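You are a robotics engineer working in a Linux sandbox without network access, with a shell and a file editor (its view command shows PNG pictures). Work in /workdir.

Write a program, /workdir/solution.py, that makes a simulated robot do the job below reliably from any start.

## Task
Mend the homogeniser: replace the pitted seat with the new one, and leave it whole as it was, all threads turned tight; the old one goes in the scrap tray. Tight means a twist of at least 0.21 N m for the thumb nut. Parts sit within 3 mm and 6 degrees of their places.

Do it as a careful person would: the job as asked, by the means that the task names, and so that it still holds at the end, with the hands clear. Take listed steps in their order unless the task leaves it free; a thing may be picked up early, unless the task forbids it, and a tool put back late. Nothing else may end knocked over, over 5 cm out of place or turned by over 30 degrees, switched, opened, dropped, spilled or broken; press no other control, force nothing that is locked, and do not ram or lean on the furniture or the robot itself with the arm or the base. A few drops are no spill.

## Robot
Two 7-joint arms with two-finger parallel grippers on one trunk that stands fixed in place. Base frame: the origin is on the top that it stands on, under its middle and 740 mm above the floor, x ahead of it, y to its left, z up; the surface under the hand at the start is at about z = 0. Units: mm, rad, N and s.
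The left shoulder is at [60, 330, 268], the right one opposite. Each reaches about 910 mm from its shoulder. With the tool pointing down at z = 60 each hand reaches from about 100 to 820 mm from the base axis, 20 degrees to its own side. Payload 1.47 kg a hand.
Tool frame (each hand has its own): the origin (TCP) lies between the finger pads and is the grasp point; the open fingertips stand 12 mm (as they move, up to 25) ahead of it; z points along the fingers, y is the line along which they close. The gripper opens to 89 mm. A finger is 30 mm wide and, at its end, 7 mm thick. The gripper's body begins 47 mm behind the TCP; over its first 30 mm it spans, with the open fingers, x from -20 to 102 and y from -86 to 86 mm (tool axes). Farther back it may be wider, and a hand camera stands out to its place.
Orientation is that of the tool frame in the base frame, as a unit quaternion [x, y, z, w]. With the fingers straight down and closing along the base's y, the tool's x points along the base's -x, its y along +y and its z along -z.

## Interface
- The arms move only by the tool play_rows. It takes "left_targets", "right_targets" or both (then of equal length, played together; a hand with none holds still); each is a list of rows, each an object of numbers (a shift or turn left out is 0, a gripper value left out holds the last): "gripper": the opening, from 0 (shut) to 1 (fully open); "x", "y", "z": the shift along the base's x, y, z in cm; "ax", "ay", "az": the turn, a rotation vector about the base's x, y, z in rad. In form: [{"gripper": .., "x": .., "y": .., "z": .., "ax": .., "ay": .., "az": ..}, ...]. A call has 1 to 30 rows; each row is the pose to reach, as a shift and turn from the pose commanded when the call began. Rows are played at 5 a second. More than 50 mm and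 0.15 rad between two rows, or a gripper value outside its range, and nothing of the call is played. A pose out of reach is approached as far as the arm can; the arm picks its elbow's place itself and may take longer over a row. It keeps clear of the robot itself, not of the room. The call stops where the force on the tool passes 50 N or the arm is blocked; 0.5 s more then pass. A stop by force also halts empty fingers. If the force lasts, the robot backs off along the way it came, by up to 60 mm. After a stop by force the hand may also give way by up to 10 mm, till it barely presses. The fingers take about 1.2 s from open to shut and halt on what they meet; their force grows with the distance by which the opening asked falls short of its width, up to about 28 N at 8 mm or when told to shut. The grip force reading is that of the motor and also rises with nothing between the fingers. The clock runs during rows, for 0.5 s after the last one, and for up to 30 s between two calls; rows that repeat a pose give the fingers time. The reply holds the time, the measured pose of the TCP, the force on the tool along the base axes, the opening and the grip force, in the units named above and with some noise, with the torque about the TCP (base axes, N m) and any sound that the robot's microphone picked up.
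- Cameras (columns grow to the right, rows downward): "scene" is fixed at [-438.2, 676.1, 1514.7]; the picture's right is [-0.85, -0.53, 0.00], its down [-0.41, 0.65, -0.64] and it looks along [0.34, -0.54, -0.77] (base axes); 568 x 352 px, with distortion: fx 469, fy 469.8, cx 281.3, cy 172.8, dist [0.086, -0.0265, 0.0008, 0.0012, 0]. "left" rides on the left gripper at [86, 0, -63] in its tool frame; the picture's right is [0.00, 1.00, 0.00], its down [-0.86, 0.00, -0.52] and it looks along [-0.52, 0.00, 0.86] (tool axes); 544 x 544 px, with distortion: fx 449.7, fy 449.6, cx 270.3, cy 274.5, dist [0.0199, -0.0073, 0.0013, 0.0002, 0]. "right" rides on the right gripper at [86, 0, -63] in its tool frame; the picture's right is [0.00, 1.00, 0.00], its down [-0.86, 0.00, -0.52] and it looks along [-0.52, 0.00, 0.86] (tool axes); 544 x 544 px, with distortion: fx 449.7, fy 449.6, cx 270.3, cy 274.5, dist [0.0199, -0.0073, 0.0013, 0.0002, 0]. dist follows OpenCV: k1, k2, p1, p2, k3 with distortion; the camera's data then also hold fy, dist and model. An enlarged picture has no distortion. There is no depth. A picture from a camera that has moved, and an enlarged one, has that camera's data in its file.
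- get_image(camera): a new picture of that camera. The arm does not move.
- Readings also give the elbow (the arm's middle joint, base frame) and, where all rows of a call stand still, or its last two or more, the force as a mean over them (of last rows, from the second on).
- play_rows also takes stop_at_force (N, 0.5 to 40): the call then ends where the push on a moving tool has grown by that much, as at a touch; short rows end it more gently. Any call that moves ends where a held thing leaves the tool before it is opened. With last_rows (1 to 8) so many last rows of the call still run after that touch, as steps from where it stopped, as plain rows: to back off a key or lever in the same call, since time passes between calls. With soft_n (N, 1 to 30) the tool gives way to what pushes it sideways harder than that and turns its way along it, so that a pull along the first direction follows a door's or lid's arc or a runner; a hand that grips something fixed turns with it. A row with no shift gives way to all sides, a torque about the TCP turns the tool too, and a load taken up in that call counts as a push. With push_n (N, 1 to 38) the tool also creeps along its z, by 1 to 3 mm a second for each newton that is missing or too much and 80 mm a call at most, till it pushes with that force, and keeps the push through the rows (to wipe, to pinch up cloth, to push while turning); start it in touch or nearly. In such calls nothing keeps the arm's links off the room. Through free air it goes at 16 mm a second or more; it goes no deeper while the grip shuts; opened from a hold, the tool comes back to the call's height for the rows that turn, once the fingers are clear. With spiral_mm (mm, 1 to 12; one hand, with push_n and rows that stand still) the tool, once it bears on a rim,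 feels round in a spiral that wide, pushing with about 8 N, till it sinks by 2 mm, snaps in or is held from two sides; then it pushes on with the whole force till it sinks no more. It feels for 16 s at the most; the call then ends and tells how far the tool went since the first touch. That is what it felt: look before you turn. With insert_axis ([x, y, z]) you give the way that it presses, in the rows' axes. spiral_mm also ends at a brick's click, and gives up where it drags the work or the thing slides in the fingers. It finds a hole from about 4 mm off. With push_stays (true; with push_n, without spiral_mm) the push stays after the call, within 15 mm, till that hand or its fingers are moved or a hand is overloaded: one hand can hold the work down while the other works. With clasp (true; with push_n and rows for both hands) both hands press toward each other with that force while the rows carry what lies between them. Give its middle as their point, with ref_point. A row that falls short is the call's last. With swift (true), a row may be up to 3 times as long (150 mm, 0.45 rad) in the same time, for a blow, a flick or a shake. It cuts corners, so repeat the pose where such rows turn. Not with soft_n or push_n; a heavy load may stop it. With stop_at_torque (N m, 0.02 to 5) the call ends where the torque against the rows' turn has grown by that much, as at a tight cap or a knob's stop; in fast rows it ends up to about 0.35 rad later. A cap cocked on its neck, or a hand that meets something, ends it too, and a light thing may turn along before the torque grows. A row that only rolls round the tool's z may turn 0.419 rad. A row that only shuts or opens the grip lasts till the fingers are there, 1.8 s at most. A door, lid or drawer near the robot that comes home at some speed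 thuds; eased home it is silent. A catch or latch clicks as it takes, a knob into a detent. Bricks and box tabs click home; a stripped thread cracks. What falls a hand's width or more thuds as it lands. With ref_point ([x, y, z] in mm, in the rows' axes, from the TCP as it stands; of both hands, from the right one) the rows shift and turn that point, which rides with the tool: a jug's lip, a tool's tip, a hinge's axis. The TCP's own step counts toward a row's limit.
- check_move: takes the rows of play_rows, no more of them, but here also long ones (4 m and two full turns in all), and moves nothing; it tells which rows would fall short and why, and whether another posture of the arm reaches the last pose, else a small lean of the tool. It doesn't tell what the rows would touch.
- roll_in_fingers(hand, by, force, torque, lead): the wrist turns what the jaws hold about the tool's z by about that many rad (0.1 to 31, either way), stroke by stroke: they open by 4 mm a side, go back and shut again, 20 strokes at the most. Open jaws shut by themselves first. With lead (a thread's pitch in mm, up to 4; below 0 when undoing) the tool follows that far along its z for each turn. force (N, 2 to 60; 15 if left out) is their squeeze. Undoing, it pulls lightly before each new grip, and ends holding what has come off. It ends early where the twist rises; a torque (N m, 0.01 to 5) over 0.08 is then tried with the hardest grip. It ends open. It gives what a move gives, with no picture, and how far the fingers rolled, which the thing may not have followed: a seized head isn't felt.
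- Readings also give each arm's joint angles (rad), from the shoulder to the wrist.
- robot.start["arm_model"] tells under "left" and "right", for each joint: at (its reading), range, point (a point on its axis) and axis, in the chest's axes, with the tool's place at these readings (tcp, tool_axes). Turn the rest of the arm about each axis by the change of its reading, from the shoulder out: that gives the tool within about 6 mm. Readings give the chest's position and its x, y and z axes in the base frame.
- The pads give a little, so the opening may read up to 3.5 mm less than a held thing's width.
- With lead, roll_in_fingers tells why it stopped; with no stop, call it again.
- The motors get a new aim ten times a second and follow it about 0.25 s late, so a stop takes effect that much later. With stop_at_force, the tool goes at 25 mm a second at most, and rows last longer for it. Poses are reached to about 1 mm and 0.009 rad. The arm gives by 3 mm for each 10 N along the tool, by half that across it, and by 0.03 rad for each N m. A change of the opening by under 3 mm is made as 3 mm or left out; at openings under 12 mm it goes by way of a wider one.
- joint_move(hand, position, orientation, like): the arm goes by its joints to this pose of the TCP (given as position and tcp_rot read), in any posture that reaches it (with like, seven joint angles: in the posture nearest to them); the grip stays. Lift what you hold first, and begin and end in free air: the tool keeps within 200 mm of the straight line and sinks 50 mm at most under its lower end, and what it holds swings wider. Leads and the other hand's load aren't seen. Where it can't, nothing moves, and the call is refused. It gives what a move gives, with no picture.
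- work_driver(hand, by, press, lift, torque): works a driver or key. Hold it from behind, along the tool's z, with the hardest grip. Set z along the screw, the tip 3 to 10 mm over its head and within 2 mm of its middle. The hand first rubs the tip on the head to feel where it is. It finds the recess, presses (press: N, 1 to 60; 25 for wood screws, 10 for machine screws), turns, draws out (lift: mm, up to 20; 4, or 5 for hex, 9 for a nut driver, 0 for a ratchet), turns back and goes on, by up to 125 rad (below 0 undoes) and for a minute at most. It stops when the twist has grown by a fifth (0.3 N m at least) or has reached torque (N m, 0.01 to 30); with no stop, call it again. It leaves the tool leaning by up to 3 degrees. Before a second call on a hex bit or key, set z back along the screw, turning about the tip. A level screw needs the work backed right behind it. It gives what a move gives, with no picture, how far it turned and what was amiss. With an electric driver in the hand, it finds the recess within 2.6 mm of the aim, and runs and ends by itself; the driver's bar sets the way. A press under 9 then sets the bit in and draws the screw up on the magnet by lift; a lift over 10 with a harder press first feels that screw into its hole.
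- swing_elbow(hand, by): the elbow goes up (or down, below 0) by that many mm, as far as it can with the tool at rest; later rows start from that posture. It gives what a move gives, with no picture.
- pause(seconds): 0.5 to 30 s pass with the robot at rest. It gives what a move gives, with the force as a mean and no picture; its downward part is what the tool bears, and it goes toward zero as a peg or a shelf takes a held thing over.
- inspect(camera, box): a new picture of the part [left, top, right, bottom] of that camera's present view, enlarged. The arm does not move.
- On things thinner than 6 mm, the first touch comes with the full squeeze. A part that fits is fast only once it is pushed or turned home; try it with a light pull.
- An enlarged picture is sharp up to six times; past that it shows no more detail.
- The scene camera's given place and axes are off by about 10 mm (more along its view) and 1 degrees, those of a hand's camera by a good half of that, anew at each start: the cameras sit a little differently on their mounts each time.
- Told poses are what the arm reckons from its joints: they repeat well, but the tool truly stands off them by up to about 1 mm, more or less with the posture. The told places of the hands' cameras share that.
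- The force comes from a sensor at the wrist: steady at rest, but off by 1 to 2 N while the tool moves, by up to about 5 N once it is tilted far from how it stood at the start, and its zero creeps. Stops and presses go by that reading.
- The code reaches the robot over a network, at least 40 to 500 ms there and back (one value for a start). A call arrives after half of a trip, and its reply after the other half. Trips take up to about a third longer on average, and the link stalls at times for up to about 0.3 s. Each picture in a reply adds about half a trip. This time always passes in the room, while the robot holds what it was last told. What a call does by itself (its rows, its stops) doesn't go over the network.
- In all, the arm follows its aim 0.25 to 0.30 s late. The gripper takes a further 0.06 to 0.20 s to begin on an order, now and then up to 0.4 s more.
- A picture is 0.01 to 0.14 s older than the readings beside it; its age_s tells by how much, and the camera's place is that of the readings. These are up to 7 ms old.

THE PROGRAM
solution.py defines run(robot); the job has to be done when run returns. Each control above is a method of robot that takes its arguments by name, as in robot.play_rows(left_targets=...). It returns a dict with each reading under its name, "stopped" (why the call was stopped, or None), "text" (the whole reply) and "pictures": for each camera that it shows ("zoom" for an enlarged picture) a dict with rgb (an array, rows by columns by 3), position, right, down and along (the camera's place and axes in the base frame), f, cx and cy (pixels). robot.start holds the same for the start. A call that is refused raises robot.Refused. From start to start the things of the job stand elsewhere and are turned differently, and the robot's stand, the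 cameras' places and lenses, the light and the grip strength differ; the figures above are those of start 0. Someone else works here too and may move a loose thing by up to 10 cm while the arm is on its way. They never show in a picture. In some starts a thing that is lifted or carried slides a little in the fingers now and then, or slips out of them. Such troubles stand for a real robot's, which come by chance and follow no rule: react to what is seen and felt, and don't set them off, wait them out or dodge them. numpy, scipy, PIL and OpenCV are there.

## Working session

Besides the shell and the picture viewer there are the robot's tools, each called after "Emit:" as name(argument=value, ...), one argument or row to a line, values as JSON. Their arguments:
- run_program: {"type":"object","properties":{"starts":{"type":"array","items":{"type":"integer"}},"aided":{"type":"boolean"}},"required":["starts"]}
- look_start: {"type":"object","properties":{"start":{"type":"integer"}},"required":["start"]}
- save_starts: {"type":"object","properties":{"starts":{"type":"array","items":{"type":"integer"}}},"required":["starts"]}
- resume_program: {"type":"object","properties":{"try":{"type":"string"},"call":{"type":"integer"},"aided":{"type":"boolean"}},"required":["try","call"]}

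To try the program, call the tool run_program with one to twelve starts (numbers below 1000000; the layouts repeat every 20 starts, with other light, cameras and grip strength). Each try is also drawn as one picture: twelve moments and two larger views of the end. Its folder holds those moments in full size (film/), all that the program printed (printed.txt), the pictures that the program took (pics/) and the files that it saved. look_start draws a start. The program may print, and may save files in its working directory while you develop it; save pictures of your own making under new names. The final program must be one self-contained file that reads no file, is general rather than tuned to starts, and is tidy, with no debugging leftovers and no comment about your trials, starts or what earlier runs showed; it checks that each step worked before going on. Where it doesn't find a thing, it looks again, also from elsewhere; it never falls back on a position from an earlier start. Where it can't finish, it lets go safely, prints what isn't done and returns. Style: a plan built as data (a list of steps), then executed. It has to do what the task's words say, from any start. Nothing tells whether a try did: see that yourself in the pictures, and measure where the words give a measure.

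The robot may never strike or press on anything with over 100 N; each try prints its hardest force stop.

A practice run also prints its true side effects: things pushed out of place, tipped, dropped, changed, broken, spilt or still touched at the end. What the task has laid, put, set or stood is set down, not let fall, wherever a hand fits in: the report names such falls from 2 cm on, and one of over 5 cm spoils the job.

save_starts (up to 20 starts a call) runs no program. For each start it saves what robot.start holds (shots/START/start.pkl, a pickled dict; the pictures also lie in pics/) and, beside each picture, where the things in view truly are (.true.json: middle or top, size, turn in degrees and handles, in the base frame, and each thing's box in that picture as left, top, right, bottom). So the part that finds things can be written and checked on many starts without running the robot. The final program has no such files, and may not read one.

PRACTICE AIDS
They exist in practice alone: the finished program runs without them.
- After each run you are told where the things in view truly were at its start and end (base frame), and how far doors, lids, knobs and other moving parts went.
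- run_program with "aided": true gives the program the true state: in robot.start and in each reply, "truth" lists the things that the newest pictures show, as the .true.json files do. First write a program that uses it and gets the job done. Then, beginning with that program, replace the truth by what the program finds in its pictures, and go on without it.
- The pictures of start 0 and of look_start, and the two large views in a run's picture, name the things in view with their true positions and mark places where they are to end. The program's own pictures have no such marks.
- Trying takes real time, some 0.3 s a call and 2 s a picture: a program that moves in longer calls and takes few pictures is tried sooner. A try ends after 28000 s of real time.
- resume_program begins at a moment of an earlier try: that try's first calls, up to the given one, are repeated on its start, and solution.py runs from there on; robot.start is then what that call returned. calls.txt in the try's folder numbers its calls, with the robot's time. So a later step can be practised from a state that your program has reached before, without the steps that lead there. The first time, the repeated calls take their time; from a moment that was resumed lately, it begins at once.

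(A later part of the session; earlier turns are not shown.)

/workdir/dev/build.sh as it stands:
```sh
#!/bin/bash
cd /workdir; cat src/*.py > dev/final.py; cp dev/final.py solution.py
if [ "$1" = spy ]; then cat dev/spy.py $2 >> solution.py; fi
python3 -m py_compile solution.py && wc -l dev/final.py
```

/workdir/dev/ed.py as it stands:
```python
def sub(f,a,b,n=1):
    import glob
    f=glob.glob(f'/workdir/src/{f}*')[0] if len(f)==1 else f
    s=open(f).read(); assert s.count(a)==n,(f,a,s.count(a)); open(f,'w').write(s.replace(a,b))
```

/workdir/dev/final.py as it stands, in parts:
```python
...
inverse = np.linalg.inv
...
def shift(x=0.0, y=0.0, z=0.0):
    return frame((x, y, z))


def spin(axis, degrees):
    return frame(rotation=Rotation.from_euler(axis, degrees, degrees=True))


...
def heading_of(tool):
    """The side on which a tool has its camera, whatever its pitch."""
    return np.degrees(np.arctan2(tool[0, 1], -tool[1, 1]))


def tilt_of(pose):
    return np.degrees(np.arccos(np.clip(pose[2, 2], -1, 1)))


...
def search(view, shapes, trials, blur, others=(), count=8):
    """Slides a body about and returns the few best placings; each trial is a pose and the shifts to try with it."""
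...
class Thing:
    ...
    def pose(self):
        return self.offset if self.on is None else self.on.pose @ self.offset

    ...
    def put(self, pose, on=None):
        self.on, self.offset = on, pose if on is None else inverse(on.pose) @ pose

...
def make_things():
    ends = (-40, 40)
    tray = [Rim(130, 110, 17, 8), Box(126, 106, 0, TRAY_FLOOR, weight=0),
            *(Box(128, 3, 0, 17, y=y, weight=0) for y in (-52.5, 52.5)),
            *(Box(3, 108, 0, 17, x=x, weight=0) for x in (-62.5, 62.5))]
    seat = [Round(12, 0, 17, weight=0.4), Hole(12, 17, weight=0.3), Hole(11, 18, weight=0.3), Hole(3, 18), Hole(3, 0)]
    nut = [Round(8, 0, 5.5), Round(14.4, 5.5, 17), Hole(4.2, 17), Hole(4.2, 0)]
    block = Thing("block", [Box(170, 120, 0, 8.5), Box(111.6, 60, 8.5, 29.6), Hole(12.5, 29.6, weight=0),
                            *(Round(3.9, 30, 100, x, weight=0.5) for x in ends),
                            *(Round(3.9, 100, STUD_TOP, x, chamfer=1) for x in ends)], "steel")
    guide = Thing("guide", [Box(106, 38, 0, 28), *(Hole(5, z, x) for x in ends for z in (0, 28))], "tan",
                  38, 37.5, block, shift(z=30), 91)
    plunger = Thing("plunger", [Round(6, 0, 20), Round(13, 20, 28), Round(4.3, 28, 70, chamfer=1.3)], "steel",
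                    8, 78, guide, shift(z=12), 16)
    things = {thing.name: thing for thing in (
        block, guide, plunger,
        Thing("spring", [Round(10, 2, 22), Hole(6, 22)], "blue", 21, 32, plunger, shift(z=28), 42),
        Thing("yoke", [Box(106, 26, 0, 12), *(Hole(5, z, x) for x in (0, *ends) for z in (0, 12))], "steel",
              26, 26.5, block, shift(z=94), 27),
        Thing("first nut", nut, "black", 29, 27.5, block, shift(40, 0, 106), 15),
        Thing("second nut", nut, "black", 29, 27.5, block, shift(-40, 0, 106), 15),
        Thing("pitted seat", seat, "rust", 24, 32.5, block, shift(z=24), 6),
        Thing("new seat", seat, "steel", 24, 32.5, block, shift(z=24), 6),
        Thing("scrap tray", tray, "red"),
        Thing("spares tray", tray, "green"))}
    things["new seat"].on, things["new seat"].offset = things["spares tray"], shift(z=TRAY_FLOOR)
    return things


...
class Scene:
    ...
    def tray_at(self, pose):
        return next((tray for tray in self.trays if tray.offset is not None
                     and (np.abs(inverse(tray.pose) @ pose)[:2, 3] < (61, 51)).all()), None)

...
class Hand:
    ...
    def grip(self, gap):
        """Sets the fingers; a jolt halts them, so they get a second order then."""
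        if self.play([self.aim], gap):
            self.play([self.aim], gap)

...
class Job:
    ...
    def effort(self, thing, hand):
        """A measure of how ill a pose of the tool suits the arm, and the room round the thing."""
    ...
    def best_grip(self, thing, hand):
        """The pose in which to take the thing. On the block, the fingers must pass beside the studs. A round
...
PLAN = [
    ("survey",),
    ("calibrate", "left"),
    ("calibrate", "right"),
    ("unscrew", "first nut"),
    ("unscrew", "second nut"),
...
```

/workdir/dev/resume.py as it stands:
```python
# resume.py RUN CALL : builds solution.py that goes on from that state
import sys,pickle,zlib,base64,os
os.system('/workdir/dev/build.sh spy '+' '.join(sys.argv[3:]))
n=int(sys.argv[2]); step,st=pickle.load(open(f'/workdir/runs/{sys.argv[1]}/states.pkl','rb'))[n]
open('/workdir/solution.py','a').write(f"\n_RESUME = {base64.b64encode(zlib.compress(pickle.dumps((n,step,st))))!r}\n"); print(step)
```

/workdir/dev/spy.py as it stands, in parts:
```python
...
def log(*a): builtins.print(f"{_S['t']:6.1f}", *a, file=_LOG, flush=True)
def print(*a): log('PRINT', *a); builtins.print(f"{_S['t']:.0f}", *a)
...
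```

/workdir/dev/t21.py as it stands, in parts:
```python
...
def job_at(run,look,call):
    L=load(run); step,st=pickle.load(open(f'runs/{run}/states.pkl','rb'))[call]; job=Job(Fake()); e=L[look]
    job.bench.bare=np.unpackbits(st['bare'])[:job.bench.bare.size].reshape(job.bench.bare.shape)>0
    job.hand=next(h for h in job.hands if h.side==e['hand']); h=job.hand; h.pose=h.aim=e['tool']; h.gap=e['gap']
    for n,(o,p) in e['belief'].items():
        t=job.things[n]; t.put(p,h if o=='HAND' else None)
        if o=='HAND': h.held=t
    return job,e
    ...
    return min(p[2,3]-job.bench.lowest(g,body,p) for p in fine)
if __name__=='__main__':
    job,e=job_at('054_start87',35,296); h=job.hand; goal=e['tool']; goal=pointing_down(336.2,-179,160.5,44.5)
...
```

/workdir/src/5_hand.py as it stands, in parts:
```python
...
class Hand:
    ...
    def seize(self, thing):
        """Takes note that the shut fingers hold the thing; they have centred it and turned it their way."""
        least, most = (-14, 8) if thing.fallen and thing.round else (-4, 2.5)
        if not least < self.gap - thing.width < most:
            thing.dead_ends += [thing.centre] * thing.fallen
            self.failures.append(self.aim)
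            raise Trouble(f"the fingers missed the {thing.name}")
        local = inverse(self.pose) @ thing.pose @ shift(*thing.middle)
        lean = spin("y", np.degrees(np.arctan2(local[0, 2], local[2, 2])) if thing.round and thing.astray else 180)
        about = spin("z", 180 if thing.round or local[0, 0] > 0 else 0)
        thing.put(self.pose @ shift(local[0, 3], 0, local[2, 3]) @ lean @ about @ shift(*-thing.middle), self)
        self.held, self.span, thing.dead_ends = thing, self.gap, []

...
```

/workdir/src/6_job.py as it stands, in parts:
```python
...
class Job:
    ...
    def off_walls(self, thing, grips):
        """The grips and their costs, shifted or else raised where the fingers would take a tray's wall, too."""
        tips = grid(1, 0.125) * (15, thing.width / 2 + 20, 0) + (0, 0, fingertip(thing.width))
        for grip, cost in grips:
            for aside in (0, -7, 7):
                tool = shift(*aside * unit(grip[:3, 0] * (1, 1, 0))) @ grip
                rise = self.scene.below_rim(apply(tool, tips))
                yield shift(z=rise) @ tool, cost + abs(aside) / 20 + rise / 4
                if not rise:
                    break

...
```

```bash
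cd /workdir; python3 - <<'E'
import re,glob,collections
d=collections.defaultdict(list)
for f in glob.glob('/workdir/runs/0[2-5]*_start*/log.txt'):
    g=None
    for l in open(f):
        m=re.search(r' g([\d.]+) J',l)
        if m: g=float(m[1])
        m=re.search(r'see ([a-z ]+) [\d.]+ .*HELD',l)
        if m and g: d[m[1]].append(g)
for k,v in d.items(): print(k,len(v),sorted(collections.Counter(round(x) for x in v).items()),min(v),max(v))
E
sed -i 's/else (-4, 2.5)$/else (-4, 2)/' src/5_hand.py; dev/build.sh; awk 'length>120' dev/final.py
cat > dev/t22.py <<'E'
exec(open('/workdir/dev/t21.py').read().split("if __name__=='__main__'")[0])
job,e=job_at('055_start94',34,297); s=job.things['new seat']; tray=job.things['spares tray']
for off in ((-47,-8),(-47,-37),(0,0),(20,20),(-40,10),(0,37),(0,68)):
    for lying in (0,1):
        p=tray.pose@shift(*off,4 if off[1]<60 else 0)
        if lying: p=p@shift(z=12)@spin('x',90)@shift(z=-9)
        s.put(p,job.scene.tray_at(p)); s.fallen=True
        t=time.time(); g=job.best_grip(s,job.hand); l=inverse(tray.pose)@g
        print(off,lying,l[:3,3].round(1),'heading',round(heading_of(l)),'pitch',round(180-tilt_of(l)),round(time.time()-t,2))
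E
python3 dev/t22.py
```

```text
first nut 267 [(17, 2), (28, 80), (29, 82), (30, 103)] 16.8 30.1
second nut 291 [(17, 2), (28, 118), (29, 79), (30, 92)] 16.7 30.1
yoke 241 [(26, 241)] 25.8 26.1
guide 276 [(38, 276)] 37.8 38.5
pitted seat 124 [(24, 121), (28, 3)] 23.5 28.5
new seat 154 [(18, 3), (22, 1), (24, 148), (28, 2)] 17.9 28.1
spring 11 [(19, 3), (20, 8)] 19.2 20.5
plunger 4 [(9, 4)] 8.9 9.0
1583 dev/final.py
        return min(self.off_walls(thing, grips) if thing.round else grips, key=lambda grip: effort(grip[0]) + grip[1])[0]
(-47, -8) 0 [-40.   -8.   36.5] heading 180 pitch 0 0.02
(-47, -8) 1 [-35.   -8.9  34.9] heading 176 pitch 30 0.05
(-47, -37) 0 [-47.  -37.   42.6] heading 120 pitch 0 0.02
(-47, -37) 1 [-47.  -49.   46.8] heading 90 pitch 30 0.05
(0, 0) 0 [-0.  -0.  36.5] heading 120 pitch 0 0.02
(0, 0) 1 [ -0.  -12.   34.9] heading 90 pitch 30 0.03
(20, 20) 0 [20.  20.  36.5] heading 90 pitch 0 0.02
(20, 20) 1 [20.   8.  34.9] heading 90 pitch 30 0.04
(-40, 10) 0 [-40.   10.   36.5] heading 180 pitch 0 0.02
(-40, 10) 1 [-40.   10.   30.6] heading 176 pitch 0 0.04
(0, 37) 0 [-0.  30.  36.5] heading 90 pitch 0 0.02
(0, 37) 1 [-0.  25.  34.9] heading 90 pitch 30 0.05
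(0, 68) 0 [-0.  75.  32.5] heading 90 pitch 0 0.02
(0, 68) 1 [-0.  63.  30.9] heading 90 pitch 30 0.05
```

```bash
cd /workdir; python3 - <<'E'
import sys; sys.path.insert(0,'/workdir/dev')
from ed import sub
sub('6','''        effort = self.effort(thing, hand)
        return min(self.off_walls(thing, grips) if thing.round else grips, key=lambda grip: effort(grip[0]) + grip[1])[0]
''','''        effort, grips = self.effort(thing, hand), self.off_walls(thing, grips) if thing.round else grips
        return min(grips, key=lambda grip: effort(grip[0]) + grip[1])[0]
''')
sub('6','''cost + abs(aside) / 20 + rise / 4''','''cost + abs(aside) / 20 + rise * (0.25 + np.linalg.norm(grip[:2, 2]))''')
E
dev/build.sh; awk 'length>120' dev/final.py; python3 dev/t22.py; cat > dev/cap9.py <<'E'

del PLAN[9:]
E
python3 dev/resume.py 055_start94 297 dev/cap9.py; echo "_EXTRA = ([], 1); TRIES = 5" >> solution.py; grep -n "_EXTRA\|_RESUME" dev/spy.py
```

```text
1583 dev/final.py
(-47, -8) 0 [-40.   -8.   36.5] heading 180 pitch 0 0.02
(-47, -8) 1 [-35.   -8.9  34.9] heading 176 pitch 30 0.04
(-47, -37) 0 [-47.  -37.   42.6] heading 120 pitch 0 0.02
(-47, -37) 1 [-47.  -37.   42.6] heading 116 pitch 0 0.05
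(0, 0) 0 [-0.  -0.  36.5] heading 120 pitch 0 0.01
(0, 0) 1 [ -0.  -12.   34.9] heading 90 pitch 30 0.02
(20, 20) 0 [20.  20.  36.5] heading 90 pitch 0 0.02
(20, 20) 1 [20.   8.  34.9] heading 90 pitch 30 0.04
(-40, 10) 0 [-40.   10.   36.5] heading 180 pitch 0 0.02
(-40, 10) 1 [-40.   10.   30.6] heading 176 pitch 0 0.04
(0, 37) 0 [-0.  30.  36.5] heading 90 pitch 0 0.02
(0, 37) 1 [-0.  25.  34.9] heading 90 pitch 30 0.05
(0, 68) 0 [-0.  75.  32.5] heading 90 pitch 0 0.02
(0, 68) 1 [-0.  63.  30.9] heading 90 pitch 30 0.05
1583 dev/final.py
('fit', 'new seat')
66:_RESUME = _EXTRA = None
79:    if _RESUME:
81:        spy.n, step, st = pickle.loads(zlib.decompress(base64.b64decode(_RESUME)))
83:        if _EXTRA: PLAN[:] = list(_EXTRA[0]) + PLAN[:_EXTRA[1]]
```

Emit:
resume_program(
  try="055_start94",
  call=297,
  aided=true,
)

```text
start 94: the program ran to its end; ended at 674 s after 28 calls; force stops 0; side effects: none; picture: runs/056_start94/film.png
truly, at the start (base frame, mm): homogeniser block middle [361.0, 216.0, 61.0], turned -65.0 degrees; new seat middle [333.0, 449.0, 13.0], turned -86.0 degrees; valve guide middle [361.0, 216.0, 44.0], turned -65.0 degrees; valve plunger middle [361.0, 216.0, 77.0], turned -65.0 degrees; yoke middle [361.0, 216.0, 100.0], turned -65.0 degrees; thumb nut middle [344.0, 252.0, 114.0], turned -65.0 degrees; thumb nut middle [378.0, 179.0, 114.0], turned -65.0 degrees; scrap top [312.0, -304.0, 4.0], turned -81.0 degrees; leaflet middle [581.0, -11.0, 133.0], turned -94.0 degrees; spares tray middle [341.0, 450.0, 9.0], turned -86.0 degrees; glove pack middle [635.0, 520.0, 38.0], turned -90.0 degrees; scrap tray middle [312.0, -304.0, 9.0], turned -81.0 degrees
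truly, at the end (base frame, mm): homogeniser block middle [361.0, 216.0, 61.0], turned -65.0 degrees; new seat middle [361.0, 215.0, 33.0], turned 85.0 degrees; yoke middle [200.0, 59.0, 6.0], turned -66.0 degrees; thumb nut middle [262.0, 139.0, 9.0], turned 157.0 degrees; pitted seat middle [315.0, -304.0, 13.0], turned -172.0 degrees; scrap top [313.0, -304.0, 4.0], turned -81.0 degrees; spares tray middle [341.0, 450.0, 9.0], turned -86.0 degrees
674 The homogeniser is mended.
```

```bash
cd /workdir; cut -c1-150 runs/056_start94/log.txt | head -50; sed -i 's/for aside in (0, -7, 7):/for aside in (0,):/' solution.py; grep -n "for aside in" solution.py
```

```text
   0.0    state at call 297
   0.0 STEP fit new seat cpu 1
 616.6   #299 l play3 [370.2,416.9,129.6] h3 F[-0.2,-0.1,1.3] Tz0.01 g42.8 J[-4,-21,-12,155,-6,46,-9]  
 616.6   look 0
 616.6     see new seat 0.76 (329.9,495.2,4.0 y3.0 t0.0) err [-0.1 -0.8  0. ] true yaw -111.0 tilt 0 
 616.6     see new seat 0.00   
 624.0   #302 l play25 [341.0,450.2,189.5] h93 F[0.0,-0.3,1.0] Tz0.0 g42.8 J[-24,-31,1,152,1,59,69]  
 624.0   look 1
 624.0     see spares tray 0.97 (341.4,449.8,0.0 y-85.5 t0.0) err [ 0.4 -0.2 -0.5] true yaw -86.0 tilt 0 
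 624.0     see new seat 0.72 (330.4,495.4,4.0 y3.0 t0.0) err [ 0.4 -0.6  0. ] true yaw -111.0 tilt 0 
 624.0     see new seat 0.13 (362.0,214.4,28.0 y-65.1 t0.0) err [  32.  -281.6   24. ] true yaw -111.0 tilt 0 
 627.1   #305 l play2 [329.9,489.0,189.4] h93 F[-0.1,-0.1,0.8] Tz0.01 g42.8 J[-27,-29,-3,151,-2,58,64]  
 629.1   #306 l play6 [330.5,488.4,55.2] h93 F[-0.2,0.0,0.9] Tz0.01 g42.8 J[-27,-9,-4,161,-1,28,63]  
 631.5   #307 l play8 [330.8,488.7,35.5] h93 F[0.1,-0.1,1.0] Tz0.01 g42.8 J[-27,-5,-4,161,-1,24,63]  
 633.2   #308 l play1 [330.7,488.7,35.5] h93 F[0.0,0.0,1.2] Tz0.0 g23.9 J[-27,-5,-4,161,-1,24,63]  
 635.2   #309 l play6 [330.8,488.6,61.6] h93 F[-0.2,-0.1,0.1] Tz0.01 g23.9 J[-27,-11,-4,160,-1,30,63]  
 642.4   #311 l play30 [390.1,273.7,140.5] h-7 F[0.0,0.1,0.1] Tz0.01 g23.6 J[1,-19,9,151,4,48,-1]  
 645.6   #312 l play12 [357.2,220.9,158.6] h-65 F[-0.1,-0.1,0.4] Tz0.01 g23.6 J[16,-25,4,153,3,52,-47]  
 645.6   look 2
 645.6     see block 0.85 (361.2,215.9,0.0 y-64.8 t0.0) err [ 0.2 -0.1 -0.5] true yaw -65.0 tilt 0 
 645.6     see new seat 0.87 (358.8,216.3,125.1 y-65.3 t0.6) err [-1.2  2.2 -1.9] true yaw 86.0 tilt 0 HELD
 648.0   #314 l play1 [358.9,220.8,161.1] h-65 F[0.0,0.0,0.3] Tz0.01 g23.6 J[16,-25,4,153,3,52,-48]  
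 654.8   #315 l play30 [358.9,221.2,85.7] h-65 F[-0.2,0.1,0.3] Tz0.01 g23.6 J[15,-14,5,159,3,36,-47]  
 658.1   #316 l play15 [358.6,221.6,60.6] h-65 F[-0.7,0.5,0.8] Tz0.0 g23.6 J[15,-10,5,160,3,30,-47] stopped in row 13 (left hand): the force on the to
 659.4   #317 l play5 [358.9,221.7,60.6] h-65 F[-0.8,0.7,1.2] Tz0.0 g23.6 J[15,-10,5,160,3,30,-47] stopped in row 3 (left hand): the force on the tool
 662.3 SPIRAL
 662.3   #318 l play1 [357.6,222.0,55.4] h-65 F[-0.4,0.2,1.7] Tz0.02 g23.6 J[15,-9,5,160,2,28,-47] stopped in row 1 (left hand): it sank and bears aga
 663.7   #319 l play1 [357.7,222.0,55.4] h-65 F[-0.1,0.1,0.9] Tz0.01 g41.5 J[15,-9,5,160,2,28,-47]  
 665.3   #320 l play4 [358.1,221.7,95.7] h-65 F[0.2,-0.1,1.0] Tz0.01 g41.5 J[16,-17,5,158,3,38,-47]  
 667.4   #322 l play4 [361.1,215.9,190.0] h-65 F[0.0,0.2,0.9] Tz0.0 g41.5 J[16,-27,5,149,2,58,-46]  
 667.4   look 3
 667.4     see block 0.87 (360.8,216.0,0.0 y-64.7 t0.0) err [-0.2 -0.  -0.5] true yaw -65.0 tilt 0 
 667.4     see new seat 0.80 (360.4,215.8,24.7 y-64.7 t0.0) err [-0.6  0.8  0.7] true yaw 85.0 tilt 0 
 674.4   #325 l play23 [330.5,620.2,399.8] h0 F[-0.2,0.1,0.9] Tz0.0 g41.5 J[-14,-16,-27,103,-7,91,-40]  
 674.4 PRINT The homogeniser is mended.
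1125:            for aside in (0,):
```

Emit:
resume_program(
  try="055_start94",
  call=297,
  aided=true,
)

```text
start 94: the program ran to its end; ended at 695 s after 45 calls; force stops 0; side effects: none; picture: runs/057_start94/film.png
truly, at the start (base frame, mm): homogeniser block middle [361.0, 216.0, 61.0], turned -65.0 degrees; new seat middle [333.0, 449.0, 13.0], turned -86.0 degrees; valve guide middle [361.0, 216.0, 44.0], turned -65.0 degrees; valve plunger middle [361.0, 216.0, 77.0], turned -65.0 degrees; yoke middle [361.0, 216.0, 100.0], turned -65.0 degrees; thumb nut middle [344.0, 252.0, 114.0], turned -65.0 degrees; thumb nut middle [378.0, 179.0, 114.0], turned -65.0 degrees; scrap top [312.0, -304.0, 4.0], turned -81.0 degrees; leaflet middle [581.0, -11.0, 133.0], turned -94.0 degrees; spares tray middle [341.0, 450.0, 9.0], turned -86.0 degrees; glove pack middle [635.0, 520.0, 38.0], turned -90.0 degrees; scrap tray middle [312.0, -304.0, 9.0], turned -81.0 degrees
truly, at the end (base frame, mm): homogeniser block middle [361.0, 216.0, 61.0], turned -65.0 degrees; new seat middle [361.0, 215.0, 33.0], turned 149.0 degrees; yoke middle [200.0, 59.0, 6.0], turned -66.0 degrees; thumb nut middle [262.0, 139.0, 9.0], turned 157.0 degrees; pitted seat middle [315.0, -304.0, 13.0], turned -172.0 degrees; scrap top [313.0, -304.0, 4.0], turned -81.0 degrees; spares tray middle [345.0, 447.0, 9.0], turned -85.0 degrees
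695 The homogeniser is mended.
```

```bash
cd /workdir; cut -c1-150 runs/057_start94/log.txt | sed -n 8,45p; cat src/1_geometry.py src/2_vision.py
```

```text
 621.1   look 1
 621.1     see spares tray 0.86 (341.9,449.5,-0.0 y-85.5 t0.0) err [ 0.9 -0.5 -0.5] true yaw -86.0 tilt 0 
 621.1     see new seat 0.79 (330.6,495.5,4.0 y3.0 t0.0) err [ 0.6 -0.5  0. ] true yaw -111.0 tilt 0 
 621.1     see new seat 0.00   
 624.3   #305 l play3 [330.3,496.5,189.2] h33 F[-0.1,0.1,1.3] Tz0.01 g42.8 J[-16,-29,-14,150,-8,58,8]  
 626.5   #306 l play6 [329.4,496.1,55.7] h33 F[0.1,0.1,0.8] Tz0.01 g42.8 J[-15,-9,-18,160,-5,29,5]  
 628.5   #307 l play6 [330.5,495.7,42.1] h33 F[-0.1,-0.2,1.0] Tz0.02 g42.8 J[-14,-6,-18,160,-4,25,4]  
 630.3   #308 l play1 [330.9,496.0,43.2] h33 F[-0.3,0.1,3.5] Tz0.01 g23.6 J[-14,-6,-18,160,-4,26,4]  
 632.3   #309 l play6 [330.6,496.2,68.7] h33 F[-0.3,-0.1,0.2] Tz0.0 g23.6 J[-15,-12,-18,159,-6,32,6]  
 640.2   #312 l play30 [242.9,-41.5,76.9] h-57 F[0.1,0.0,0.4] Tz0.01 g23.6 J[39,5,25,140,-3,36,9]  
 641.4   #313 l play2 [240.0,-60.1,68.7] h-60 F[0.0,0.1,0.4] Tz0.01 g23.6 J[40,9,25,137,-6,36,10]  
 641.4   look 2
 641.4     see new seat 0.94 (238.3,-57.8,27.0 y-60.1 t0.7) err [-1.6  2.1 -3. ] true yaw 154.0 tilt 0 HELD
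 643.6   #315 l play2 [240.9,-60.9,53.4] h-60 F[0.0,0.3,0.4] Tz0.01 g23.6 J[40,11,25,138,-8,32,11]  
 645.9   #316 l play8 [241.2,-61.6,39.4] h-60 F[0.1,0.2,1.4] Tz0.01 g23.6 J[41,14,24,138,-11,30,13] stopped in row 8 (left hand): the force on the too
 647.3   #317 l play1 [241.2,-61.6,39.4] h-60 F[-0.1,0.2,0.9] Tz0.01 g41.5 J[41,14,24,138,-11,30,13]  
 648.9   #318 l play4 [240.7,-60.9,79.8] h-60 F[0.0,0.0,0.8] Tz0.0 g41.5 J[39,7,26,137,-5,36,9]  
 650.7   #320 l play3 [239.1,-60.0,130.4] h-60 F[-0.1,0.1,0.8] Tz0.01 g41.5 J[39,0,27,134,0,46,5]  
 650.7   look 3
 650.7     see new seat 0.82 (241.1,-61.6,0.0 y-60.0 t0.0) err [0.1 0.4 0. ] true yaw 154.0 tilt 0 
 652.8   #323 l play1 [240.9,-61.4,130.2] h-60 F[-0.2,0.0,0.9] Tz0.0 g41.5 J[39,1,27,134,0,46,5]  
 654.4   #324 l play4 [240.5,-61.4,52.2] h-60 F[0.1,-0.1,0.9] Tz0.01 g41.5 J[40,12,25,137,-9,33,12]  
 656.8   #325 l play8 [240.7,-61.6,32.7] h-60 F[0.1,0.1,0.8] Tz0.01 g41.5 J[41,15,24,137,-12,30,14]  
 658.5   #326 l play1 [240.7,-61.6,32.8] h-60 F[0.2,0.2,1.2] Tz0.01 g23.6 J[41,15,24,137,-12,30,14]  
 660.7   #327 l play7 [241.0,-61.6,62.9] h-60 F[0.1,0.1,0.2] Tz0.0 g23.6 J[39,10,26,136,-8,35,11]  
 666.7   #329 l play23 [361.2,214.7,160.9] h-65 F[0.2,0.1,0.2] Tz0.0 g23.6 J[21,-24,0,152,0,52,-45]  
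 666.7   look 4
 666.7     see block 0.89 (361.3,216.0,0.0 y-64.7 t0.0) err [ 0.3 -0.  -0.5] true yaw -65.0 tilt 0 
 666.7     see new seat 0.82 (360.2,215.7,126.8 y-65.4 t0.5) err [-0.7  1.7 -1.2] true yaw 149.0 tilt 0 HELD
 669.1   #331 l play1 [361.5,215.4,161.6] h-65 F[-0.2,0.2,0.1] Tz0.0 g23.6 J[21,-24,-1,152,0,52,-45]  
 676.0   #332 l play30 [361.7,215.6,87.3] h-65 F[-0.2,0.0,0.4] Tz0.01 g23.6 J[21,-14,-1,158,0,36,-45]  
 679.2   #333 l play15 [362.0,215.7,62.0] h-65 F[-0.7,0.8,1.0] Tz0.0 g23.6 J[21,-9,-1,159,1,30,-45] stopped in row 12 (left hand): the force on the to
 680.6   #334 l play5 [362.1,215.7,62.1] h-65 F[-0.7,0.4,1.2] Tz0.0 g23.6 J[21,-9,-1,159,1,30,-45] stopped in row 3 (left hand): the force on the tool
 683.4 SPIRAL
 683.4   #335 l play1 [360.3,215.7,56.8] h-65 F[0.4,0.5,1.4] Tz0.01 g23.6 J[21,-8,0,159,0,29,-44] stopped in row 1 (left hand): it sank and bears agai
 684.8   #336 l play1 [360.3,215.7,56.7] h-65 F[-0.2,0.1,0.7] Tz0.01 g41.5 J[21,-8,0,159,0,29,-44]  
 686.5   #337 l play4 [361.2,215.9,96.9] h-65 F[-0.1,0.1,0.7] Tz0.0 g41.5 J[21,-16,0,157,0,38,-44]  
 688.5   #339 l play4 [361.2,216.2,189.9] h-65 F[-0.2,-0.1,0.9] Tz0.0 g41.5 J[21,-27,0,149,0,58,-44]  
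# ------------------------------------------------------------------------------------------------ geometry

inverse = np.linalg.inv


def frame(position=(0, 0, 0), rotation=None):
    pose = np.eye(4)
    pose[:3, 3] = position
    if rotation is not None:
        pose[:3, :3] = rotation.as_matrix()
    return pose


def shift(x=0.0, y=0.0, z=0.0):
    return frame((x, y, z))


def spin(axis, degrees):
    return frame(rotation=Rotation.from_euler(axis, degrees, degrees=True))


def upright(x, y, z, yaw):
    return shift(x, y, z) @ spin("z", yaw)


def pointing_down(x, y, z, yaw, pitch=0.0):
    """A pose of the tool with its camera on the side that the yaw names; a pitch raises that side."""
    return upright(x, y, z, yaw) @ spin("x", 180) @ spin("y", pitch)


def at_height(pose, z):
    return shift(z=z - pose[2, 3]) @ pose


def turned(pose, degrees):
    """The pose turned about the vertical through its origin."""
    return upright(*pose[:3, 3], degrees) @ shift(*-pose[:3, 3]) @ pose


def nudge(step):
    """The pose for a shift and a rotation vector (rad)."""
    return frame(step[:3], Rotation.from_rotvec(step[3:]))


def step_between(start, end):
    """The shift and the rotation vector (rad), in the base's axes, that lead from one pose to the other."""
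    return np.r_[end[:3, 3] - start[:3, 3], Rotation.from_matrix(end[:3, :3] @ start[:3, :3].T).as_rotvec()]


def stepped(pose, step):
    return frame(pose[:3, 3] + step[:3], Rotation.from_rotvec(step[3:]) * Rotation.from_matrix(pose[:3, :3]))


def line(start, end, mm, radians=0.1):
    """Poses from start (left out) to end, no farther apart than given."""
    step = step_between(start, end)
    count = int(np.ceil(max(np.linalg.norm(step[:3]) / mm, np.linalg.norm(step[3:]) / radians, 0.5)))
    return [stepped(start, step * k / count) for k in range(1, count + 1)]


def apply(pose, points):
    return np.asarray(points, float) @ pose[:3, :3].T + pose[:3, 3]


def wrap(degrees):
    return (degrees + 180.0) % 360.0 - 180.0


def yaw_of(pose):
    return np.degrees(np.arctan2(pose[1, 0], pose[0, 0]))


def heading_of(tool):
    """The side on which a tool has its camera, whatever its pitch."""
    return np.degrees(np.arctan2(tool[0, 1], -tool[1, 1]))


def tilt_of(pose):
    return np.degrees(np.arccos(np.clip(pose[2, 2], -1, 1)))


def lean_of(pose):
    """The side to which a tilted pose leans."""
    return np.degrees(np.arctan2(pose[1, 2], pose[0, 2]))


def apart(one, other):
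    """The level distance between two poses."""
    return np.linalg.norm(one[:2, 3] - other[:2, 3])


def unit(vectors):
    return vectors / np.maximum(np.linalg.norm(vectors, axis=-1, keepdims=True), 1e-9)


def grid(half, step, heights=(0,)):
    """Shifts that cover a square round the origin, at each of the heights."""
    across = np.arange(-(half // step), half // step + 1) * step
    return np.array(list(itertools.product(across, across, heights)), float)


# ------------------------------------------------------------------------------------------------ shapes
# A shape lists its edges as points with tangents, and tells which points it hides from an eye.
# Its weight says how much its edges count when a model is drawn onto a picture.

def slab_crossing(low, high, start, step):
    step = np.where(np.abs(step) < 1e-9, 1e-9, step)
    a, b = (low - start) / step, (high - start) / step
    return np.minimum(a, b), np.maximum(a, b)


def round_edge(x, z, radius, spacing):
    angle = np.linspace(0, 2 * np.pi, max(16, int(2 * np.pi * radius / spacing)), endpoint=False)
    c, s = np.cos(angle), np.sin(angle)
    return np.c_[x + radius * c, radius * s, z + 0 * c], np.c_[-s, c, 0 * c]


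def straight_edge(start, end, spacing):
    start, end = np.asarray(start, float), np.asarray(end, float)
    count = max(2, int(np.linalg.norm(end - start) / spacing))
    share = (np.arange(count) + 0.5)[:, None] / count
    return start + share * (end - start), np.tile(unit(end - start), (count, 1))


class Box:
    def __init__(self, length, width, foot, top, x=0.0, y=0.0, weight=1.0):
        self.low = np.array([x - length / 2, y - width / 2, foot])
        self.high = np.array([x + length / 2, y + width / 2, top])
        self.weight = weight

    def edges(self, eye, spacing):
        lines = []
        for axis, *others in ((0, 1, 2), (1, 0, 2), (2, 0, 1)):
            for ends in itertools.product((self.low, self.high), repeat=2):
                start, end = self.low.copy(), self.high.copy()
                for k, corner in zip(others, ends):
                    start[k] = end[k] = corner[k]
                lines.append(straight_edge(start, end, 2 * spacing))
        return lines

    def hides(self, points, eye):
        near, far = slab_crossing(self.low + 0.15, self.high - 0.15, points, eye - points)
        return np.maximum(near.max(1), 0) < np.minimum(far.min(1), 1)


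class Round:
    """A cylinder along z, with a chamfer round its top."""

    def __init__(self, radius, foot, top, x=0.0, chamfer=0.0, weight=1.0):
        self.radius, self.foot, self.top, self.chamfer, self.weight = radius, foot, top, chamfer, weight
        self.centre = np.array([x, 0.0])

    def edges(self, eye, spacing):
        lines = [round_edge(self.centre[0], self.foot, self.radius, spacing),
                 round_edge(self.centre[0], self.top, self.radius - self.chamfer, spacing)]
        towards = eye[:2] - self.centre
        reach = np.linalg.norm(towards)
        if reach > 1.2 * self.radius:
            for side in (-1, 1):
                angle = np.arctan2(towards[1], towards[0]) + side * np.arccos(self.radius / reach)
                x, y = self.centre + self.radius * np.array([np.cos(angle), np.sin(angle)])
                lines.append(straight_edge((x, y, self.foot), (x, y, self.top - self.chamfer), spacing))
        return lines

    def hides(self, points, eye):
        start, step = points[:, :2] - self.centre, (eye - points)[:, :2]
        a, b = np.maximum((step ** 2).sum(1), 1e-9), (start * step).sum(1)
        square = b ** 2 - a * ((start ** 2).sum(1) - (self.radius - 0.15) ** 2)
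        root = np.sqrt(np.maximum(square, 0))
        near, far = slab_crossing(self.foot + 0.15, self.top - 0.15, points[:, 2], eye[2] - points[:, 2])
        near, far = np.maximum(near, (-b - root) / a), np.minimum(far, (root - b) / a)
        return (square > 0) & (np.maximum(near, 0) < np.minimum(far, 1))


class Hole:
    """The mouth of a hole in a face at the given height."""

    def __init__(self, radius, height, x=0.0, weight=1.0):
        self.radius, self.height, self.x, self.weight = radius, height, x, weight

    def edges(self, eye, spacing):
        return [round_edge(self.x, self.height, self.radius, spacing / 2)]

    def hides(self, points, eye):
        return np.zeros(len(points), bool)


class Rim(Hole):
    """The straight sides of an open tray's rim."""

    def __init__(self, length, width, height, corner, weight=1.0):
        self.half, self.height, self.corner, self.weight = np.array([length, width]) / 2, height, corner, weight

    def edges(self, eye, spacing):
        (x, y), z, corner = self.half, self.height, self.corner
        return [straight_edge(*ends, 2 * spacing) for side in (-1, 1) for ends in (
            ((corner - x, side * y, z), (x - corner, side * y, z)),
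            ((side * x, corner - y, z), (side * x, y - corner, z)))]


class Placed:
    """A shape at a pose."""

    def __init__(self, shape, pose, weight=1.0):
        self.shape, self.pose, self.back, self.weight = shape, pose, inverse(pose), weight * shape.weight

    def edges(self, eye, spacing):
        return [(apply(self.pose, points), tangents @ self.pose[:3, :3].T)
                for points, tangents in self.shape.edges(apply(self.back, eye), spacing)]

    def hides(self, points, eye):
        return self.shape.hides(apply(self.back, points), apply(self.back, eye))


def hidden(shapes, points, eye):
    return np.any([np.zeros(len(points), bool)] + [shape.hides(points, eye) for shape in shapes], axis=0)


def points_on(shapes, spacing=3.0):
    return np.vstack([points for shape in shapes for points, _ in shape.edges(np.zeros(3), spacing)])


# ------------------------------------------------------------------------------------------------ seeing

# The least and the most of log(red / green), log(blue / green) and log(brightness), against the bare bench.
COLOURS = {
    "bench": ((-0.035, -0.035, -0.45), (0.035, 0.035, 0.35)),
    "red": ((0.65, -0.6, -2.0), (2.5, 0.3, 0.6)),
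    "green": ((-2.5, -1.2, -1.5), (-0.35, -0.25, 0.6)),
    "tan": ((0.06, -0.7, -1.5), (0.3, -0.13, 0.8)),
    "rust": ((0.2, -1.2, -2.2), (0.65, -0.25, 0.5)),
    "blue": ((-1.2, 0.2, -2.5), (0.1, 1.8, 0.6)),
    "black": ((-0.2, -0.2, -4.0), (0.2, 0.2, -0.15)),
    "steel": ((-0.3, -0.22, -1.3), (0.15, 0.2, 2.0)),
}
EDGE_CONTRAST = 0.3     # the step in tone that counts as half an edge
MODEL_ERROR = 0.5       # by which a true edge may stand off its model


def camera_pose(picture):
    axes = np.array([picture["right"], picture["down"], picture["along"]], float).T
    return frame(picture["position"], Rotation.from_matrix(axes))


class View:
    """A picture, the true pose of its camera, the shapes that stand before it, and the bench's colour in it.

    Its grain tells for each pixel how clearly an edge runs there, by a vector at twice its normal's angle.
    """

    def __init__(self, picture, pose, screens=(), white=None):
        self.rgb = np.asarray(picture["rgb"], np.float32)
        self.pose, self.eye, self.screens = pose, pose[:3, 3], screens
        self.focal = np.array([picture["f"], picture.get("fy", picture["f"])])
        self.centre = np.array([picture["cx"], picture["cy"]])
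        self.distortion = np.asarray(picture.get("dist", np.zeros(5)), float)
        self.tones = cv2.GaussianBlur(np.sqrt(self.rgb + 12), (0, 0), 0.8)
        self.levels = np.log(cv2.GaussianBlur(self.rgb, (0, 0), 2) + 4)
        slope = np.hypot(*np.gradient(self.levels[..., 1]))
        self.plain = cv2.GaussianBlur(slope, (0, 0), 2) < 0.012
        self.white = self.bench_colour() if white is None else white
        dx, dy = (cv2.Sobel(self.tones, cv2.CV_32F, *order, scale=0.125) for order in ((1, 0), (0, 1)))
        xx, yy, xy = (dx * dx).sum(2), (dy * dy).sum(2), (dx * dy).sum(2)
        steep = np.sqrt(xx + yy)
        sharp = 2.5 * np.maximum(steep - cv2.GaussianBlur(steep, (0, 0), 2), 0.05 * steep)     # shadows are soft
        self.grain = unit(np.dstack([xx - yy, 2 * xy])) * (sharp ** 2 / (sharp ** 2 + EDGE_CONTRAST ** 2))[..., None]

    def project(self, points):
        local = (np.asarray(points, float) - self.eye) @ self.pose[:3, :3]
        depth = np.maximum(local[..., 2], 1.0)
        x, y = np.clip(local[..., 0] / depth, -1.5, 1.5), np.clip(local[..., 1] / depth, -1.5, 1.5)
        k1, k2, p1, p2, k3 = self.distortion
        square = x * x + y * y
        radial = 1 + square * (k1 + square * (k2 + square * k3))
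        bent = np.stack([x * radial + 2 * p1 * x * y + p2 * (square + 2 * x * x),
                         y * radial + 2 * p2 * x * y + p1 * (square + 2 * y * y)], -1)
        return bent * self.focal + self.centre

    def contains(self, pixels):
        return ((pixels >= 3) & (pixels <= np.array(self.rgb.shape[1::-1]) - 4)).all(-1)

    def shows(self, points, others=()):
        return self.contains(self.project(points)) & ~hidden([*self.screens, *others], points, self.eye)

    def pick(self, image, points):
        """What the image holds in the pixels that show the points."""
        pixels = np.clip(np.rint(self.project(points)), 0, np.array(self.rgb.shape[1::-1]) - 1).astype(int)
        return image[pixels[..., 1], pixels[..., 0]]

    def bench_colour(self):
        """The colour of the plain area that covers the most ground in front of the robot."""
        areas, _ = ndimage.label(ndimage.binary_opening(self.plain, iterations=4))
        ground = grid(380, 8) * (0.45, 1, 0) + (270, 0, 0)
        found = self.pick(areas, ground[self.shows(ground)])
        return np.median(self.levels[areas == np.bincount(found[found > 0], minlength=2).argmax()], axis=0)

    def coloured(self, colour):
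        red, green, blue = np.moveaxis(self.levels - self.white, 2, 0)
        low, high = COLOURS[colour]
        hue = np.dstack([red - green, blue - green, green])
        return ((hue > low) & (hue < high)).all(2)

    def bare(self):
        return ndimage.binary_opening(self.coloured("bench") & self.plain, iterations=6)

    def outline(self, shapes, pose):
        """The edges of a body that face this view: their points, their normals in the picture and their weights."""
        eye = apply(inverse(pose), self.eye)
        parts = [(points, tangents, np.full(len(points), shape.weight))
                 for shape in shapes if shape.weight for points, tangents in shape.edges(eye, 1.0)]
        points, tangents, weights = (np.concatenate(column) for column in zip(*parts))
        keep = ~hidden(shapes, points, eye)
        points, ahead = apply(pose, points[keep]), apply(pose, (points + 0.1 * tangents)[keep])
        along = unit(self.project(ahead) - self.project(points))
        lengths = np.linalg.norm(np.cross(unit(ahead - points), unit(points - self.eye)), axis=1)
        return points, np.c_[-along[:, 1], along[:, 0]], weights[keep] * lengths

    def without(self, shapes):
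        """The view with the edges of the shapes, and of the fingers, rubbed out."""
        rubbed, view = np.zeros(self.rgb.shape[:2], bool), copy.copy(self)
        points = np.vstack([points for shape in (*shapes, *self.screens) for points, _ in shape.edges(self.eye, 0.3)])
        pixels = self.project(points[~hidden([*shapes, *self.screens], points, self.eye)])
        rubbed[tuple(np.rint(pixels[self.contains(pixels)]).astype(int).T[::-1])] = True
        view.grain = self.grain * ~ndimage.binary_dilation(rubbed, iterations=3)[..., None]
        return view

    def nearest_edges(self, pixels, normals, reach):
        """For each pixel, how far along its normal the best edge lies, and how clear that is (0 to 1)."""
        offsets = np.arange(-np.ceil(reach) - 1.5, np.ceil(reach) + 1.6, 0.5)
        across = pixels[:, None] + offsets[None, :, None] * normals[:, None]
        sideways = np.c_[normals[:, 1], -normals[:, 0]][:, None]
        profile = sum(sample(self.tones, across + k * sideways) for k in (-1.2, 0, 1.2)) / 3
        slope = np.linalg.norm(profile[:, 2:] - profile[:, :-2], axis=2)
        before, here, after, offsets = slope[:, :-2], slope[:, 1:-1], slope[:, 2:], offsets[2:-2]
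        clear = here / (here + EDGE_CONTRAST)
        merit = ((here >= before) & (here > after)) * clear * np.exp(-(offsets / reach) ** 2)
        rows, best = np.arange(len(pixels)), merit.argmax(1)
        before, here, after = before[rows, best], here[rows, best], after[rows, best]
        fine = 0.25 * (after - before) / np.maximum(2 * here - before - after, 1e-6)
        misses = offsets[best] + np.clip(fine, -0.25, 0.25)
        grain = unit(sample(self.grain, (pixels + misses[:, None] * normals)[None])[0])
        aligned = np.clip(((grain * doubled(normals)).sum(1) - 0.4) / 0.4, 0, 1)
        return misses, clear[rows, best] * (merit[rows, best] > 0) * aligned


def doubled(normals):
    x, y = normals.T
    return np.c_[x * x - y * y, 2 * x * y]


def overall(matches, normals, weights):
    """The mean of how well a body's edges match. Both directions must count, or a line could pass for the body."""
    shares = weights[:, None] * (normals @ np.linalg.eigh(normals.T * weights @ normals)[1]) ** 2 + 1e-9
    return np.sqrt(np.maximum(matches @ shares / shares.sum(0), 0).prod(-1))


def sample(image, pixels):
    pixels = pixels.astype(np.float32)
    return cv2.remap(image, pixels[..., 0], pixels[..., 1], cv2.INTER_LINEAR, borderMode=cv2.BORDER_REPLICATE)


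def patches(shifts, size):
    """The shifts in groups, within which a body looks much the same."""
    keys = np.rint(shifts[:, :2] / size) @ (1000, 1)
    return [shifts[keys == key] for key in np.unique(keys)]


def search(view, shapes, trials, blur, others=(), count=8):
    """Slides a body about and returns the few best placings; each trial is a pose and the shifts to try with it."""
    grain, found = cv2.GaussianBlur(view.grain, (0, 0), blur), []
    for pose, some in ((pose, some) for pose, shifts in trials for some in patches(shifts, view.eye[2] / 4)):
        middle = some.mean(0)
        points, normals, weights = view.outline(shapes, shift(*middle) @ pose)
        open_to_view = np.flatnonzero(~hidden(others, points, view.eye))
        if len(open_to_view) < 12:
            continue
        few = open_to_view[np.linspace(0, len(open_to_view) - 1, min(len(open_to_view), 160)).astype(int)]
        pixels = view.project(points[few][None] + (some - middle)[:, None])
        matches = np.einsum("spk,pk->sp", sample(grain, pixels), doubled(normals[few])) * view.contains(pixels)
        scores = overall(matches, normals[few], weights[few])
        found += [(scores[k], shift(*some[k]) @ pose) for k in np.argsort(-scores)[:30]]
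    best, corners = [], points_on(shapes, 20)
    for _, pose in sorted(found, key=lambda item: -item[0]):
        pixels = view.project(apply(pose, corners))
        if all(np.abs(pixels - other).max() > 2.5 * blur for _, other in best):
            best.append((pose, pixels))
        if len(best) == count:
            break
    return [pose for pose, _ in best]


def fit(view, shapes, pose, leeway, others, reach, axes, least_shown):
    """Draws a body's edges onto those in the view, from up to reach pixels off.

    The leeway tells how far the pose may go along and about the given axes; a 0 keeps that part as it is.
    Returns the pose and the share of its edges that the view bears out. Hidden edges do not count against it,
    as long as the share least_shown is left.
    """
    stiffness = 1 / np.maximum(np.r_[leeway[:3], np.radians(leeway[3:])], 1e-6) ** 2
    slack = max(1.0, MODEL_ERROR * view.focal[0] / np.linalg.norm(pose[:3, 3] - view.eye))
    gone, support = np.zeros(6), 0.0
    for near in np.r_[np.geomspace(reach, 1.5 * slack, 6), 1.5 * slack]:
        points, normals, weights = view.outline(shapes, pose)
        shown, whole = view.shows(points, others), weights.sum()
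        if shown.sum() < 12:
            return pose, 0.0
        points, normals, weights = points[shown], normals[shown], weights[shown]
        pivot = shift(*pose[:3, 3] - axes[:3, 3]) @ axes
        pixels, local = view.project(points), apply(inverse(pivot), points)
        slopes = np.transpose([((view.project(apply(pivot @ nudge(1e-4 * axis), local)) - pixels) * normals).sum(1)
                               for axis in np.eye(6)]) * 1e4
        misses, clear = view.nearest_edges(pixels, normals, near)
        step = np.zeros(6)
        for _ in range(8):
            heed = slopes.T * weights * clear ** 2 / (1 + ((misses - slopes @ step) / max(0.5, near / 3)) ** 2)
            step = np.linalg.solve(heed @ slopes + np.diag(stiffness), heed @ misses - stiffness * gone)
        gone += step
        pose = pivot @ nudge(step) @ inverse(pivot) @ pose
        borne = np.minimum(clear / 0.5, 1) * (np.abs(misses - slopes @ step) < slack)
        support = overall(borne, normals, weights) * min(1, weights.sum() / (least_shown * whole))
    return pose, support


def hand_eye(sightings, points, guess):
    """From pairs of a camera's pose and the pose at which it saw an upright body on the bench, works out
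    the change of the camera's pose on its mount, and the body's pose, with which they all agree."""

    def unpack(values):
        return nudge(values[:6]), guess @ upright(values[6], values[7], 0, values[8])

    def image(camera, pose):
        local = apply(inverse(camera) @ pose, points)
        return 450 * local[:, :2] / local[:, 2:]

    def misses(values):
        change, pose = unpack(values)
        pixels = [image(camera @ change, pose) - image(camera, seen) for camera, seen in sightings]
        return np.r_[np.ravel(pixels) / np.sqrt(len(points)), values[:3] / 20, values[3:6] / 0.04]

    return unpack(optimize.least_squares(misses, np.zeros(9), x_scale=[1] * 3 + [0.01] * 3 + [1] * 3).x)
```

```bash
cd /workdir; python3 - <<'E'
import re,glob,collections,numpy as np
d=collections.defaultdict(list)
for f in glob.glob('/workdir/runs/05[45]_start*/log.txt'):
    if '055_start103' in f: continue
    step=''
    for l in open(f):
        m=re.search(r'STEP (.*) cpu',l)
        if m: step=m[1]
        m=re.search(r'see ([a-z ]+) ([\d.]+) \(([-\d.]+),([-\d.]+),([-\d.]+) y\S+ t([\d.]+)\) err \[([^\]]*)\]',l)
        if m and step.split()[0] not in ('survey','calibrate'):
            e=np.array(m[7].split(),float)
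            if np.hypot(*e[:2])<4 and abs(e[2])<5:
                d[(m[1],'held' if 'HELD' in l else 'up' if float(m[5])>15 else 'down')].append((float(m[2]),*e,float(m[6])))
for k,v in sorted(d.items()):
    v=np.array(v); print(k,len(v),'score min/5%/med',np.percentile(v[:,0],[0,5,50]).round(2),'xy max',np.hypot(v[:,1],v[:,2]).max().round(1),'z',np.percentile(v[:,3],[0,50,100]).round(1),'tilt',v[:,4].max())
E
dev/build.sh; grep -n "spy\|_RESUME\|open(" solution.py; python3 -m pyflakes solution.py 2>/dev/null; md5sum solution.py
```

```text
('block', 'down') 416 score min/5%/med [0.55 0.72 0.84] xy max 3.2 z [-2.2 -0.5 -0.5] tilt 0.8
('first nut', 'down') 47 score min/5%/med [0.75 0.78 0.89] xy max 1.6 z [-0.5 -0.5 -0.5] tilt 0.0
('first nut', 'held') 44 score min/5%/med [0.81 0.83 0.89] xy max 2.8 z [-1.9 -0.8  0.9] tilt 1.3
('first nut', 'up') 44 score min/5%/med [0.66 0.69 0.75] xy max 1.6 z [-0.8  0.2  1.7] tilt 0.0
('guide', 'down') 95 score min/5%/med [0.48 0.67 0.91] xy max 1.9 z [0. 0. 0.] tilt 0.0
('guide', 'held') 45 score min/5%/med [0.93 0.93 0.97] xy max 1.8 z [-1.8 -0.6  0.4] tilt 0.7
('guide', 'up') 87 score min/5%/med [0.82 0.86 0.94] xy max 1.6 z [-2.3 -0.6  2. ] tilt 0.5
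('new seat', 'down') 44 score min/5%/med [0.3  0.56 0.7 ] xy max 1.8 z [-4. -0.  3.] tilt 90.0
('new seat', 'held') 27 score min/5%/med [0.75 0.76 0.85] xy max 3.0 z [-2.  -1.   0.6] tilt 39.8
('new seat', 'up') 25 score min/5%/med [0.52 0.57 0.76] xy max 3.2 z [-3.3  0.1  3.6] tilt 11.0
('pitted seat', 'down') 25 score min/5%/med [0.68 0.69 0.79] xy max 1.1 z [0. 0. 0.] tilt 0.0
('pitted seat', 'held') 23 score min/5%/med [0.93 0.94 0.96] xy max 3.8 z [-2.5 -1.3 -0.5] tilt 1.2
('pitted seat', 'up') 24 score min/5%/med [0.55 0.57 0.78] xy max 1.7 z [-1.5 -0.3  0.4] tilt 0.0
('plunger', 'down') 48 score min/5%/med [0.62 0.67 0.82] xy max 1.9 z [-0.8  0.3  1.6] tilt 0.0
('plunger', 'up') 42 score min/5%/med [0.69 0.72 0.79] xy max 1.4 z [-1.4  0.1  1.5] tilt 0.5
('scrap tray', 'down') 48 score min/5%/med [0.77 0.85 1.  ] xy max 3.6 z [-0.5 -0.5 -0.5] tilt 0.0
('second nut', 'down') 44 score min/5%/med [0.74 0.78 0.89] xy max 1.6 z [-0.5 -0.5 -0.5] tilt 0.0
('second nut', 'held') 44 score min/5%/med [0.81 0.82 0.88] xy max 2.6 z [-1.6 -0.6  0.9] tilt 1.1
('second nut', 'up') 44 score min/5%/med [0.66 0.69 0.81] xy max 1.5 z [-1.1  0.   1.2] tilt 0.0
('spares tray', 'down') 19 score min/5%/med [0.76 0.76 0.86] xy max 3.1 z [-0.5 -0.5 -0.5] tilt 0.0
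('spring', 'up') 45 score min/5%/med [0.56 0.6  0.69] xy max 2.1 z [-1.1  0.2  1.6] tilt 0.5
('yoke', 'down') 45 score min/5%/med [0.69 0.7  0.86] xy max 1.7 z [-1.  0.  0.] tilt 30.0
('yoke', 'held') 44 score min/5%/med [0.85 0.87 0.9 ] xy max 1.9 z [-1.8 -0.9  0.8] tilt 0.9
('yoke', 'up') 44 score min/5%/med [0.75 0.76 0.87] xy max 1.6 z [-2.4 -1.3  0.1] tilt 0.8
1583 dev/final.py
ce6f9919241c262fc905f834a42acb56  solution.py
```

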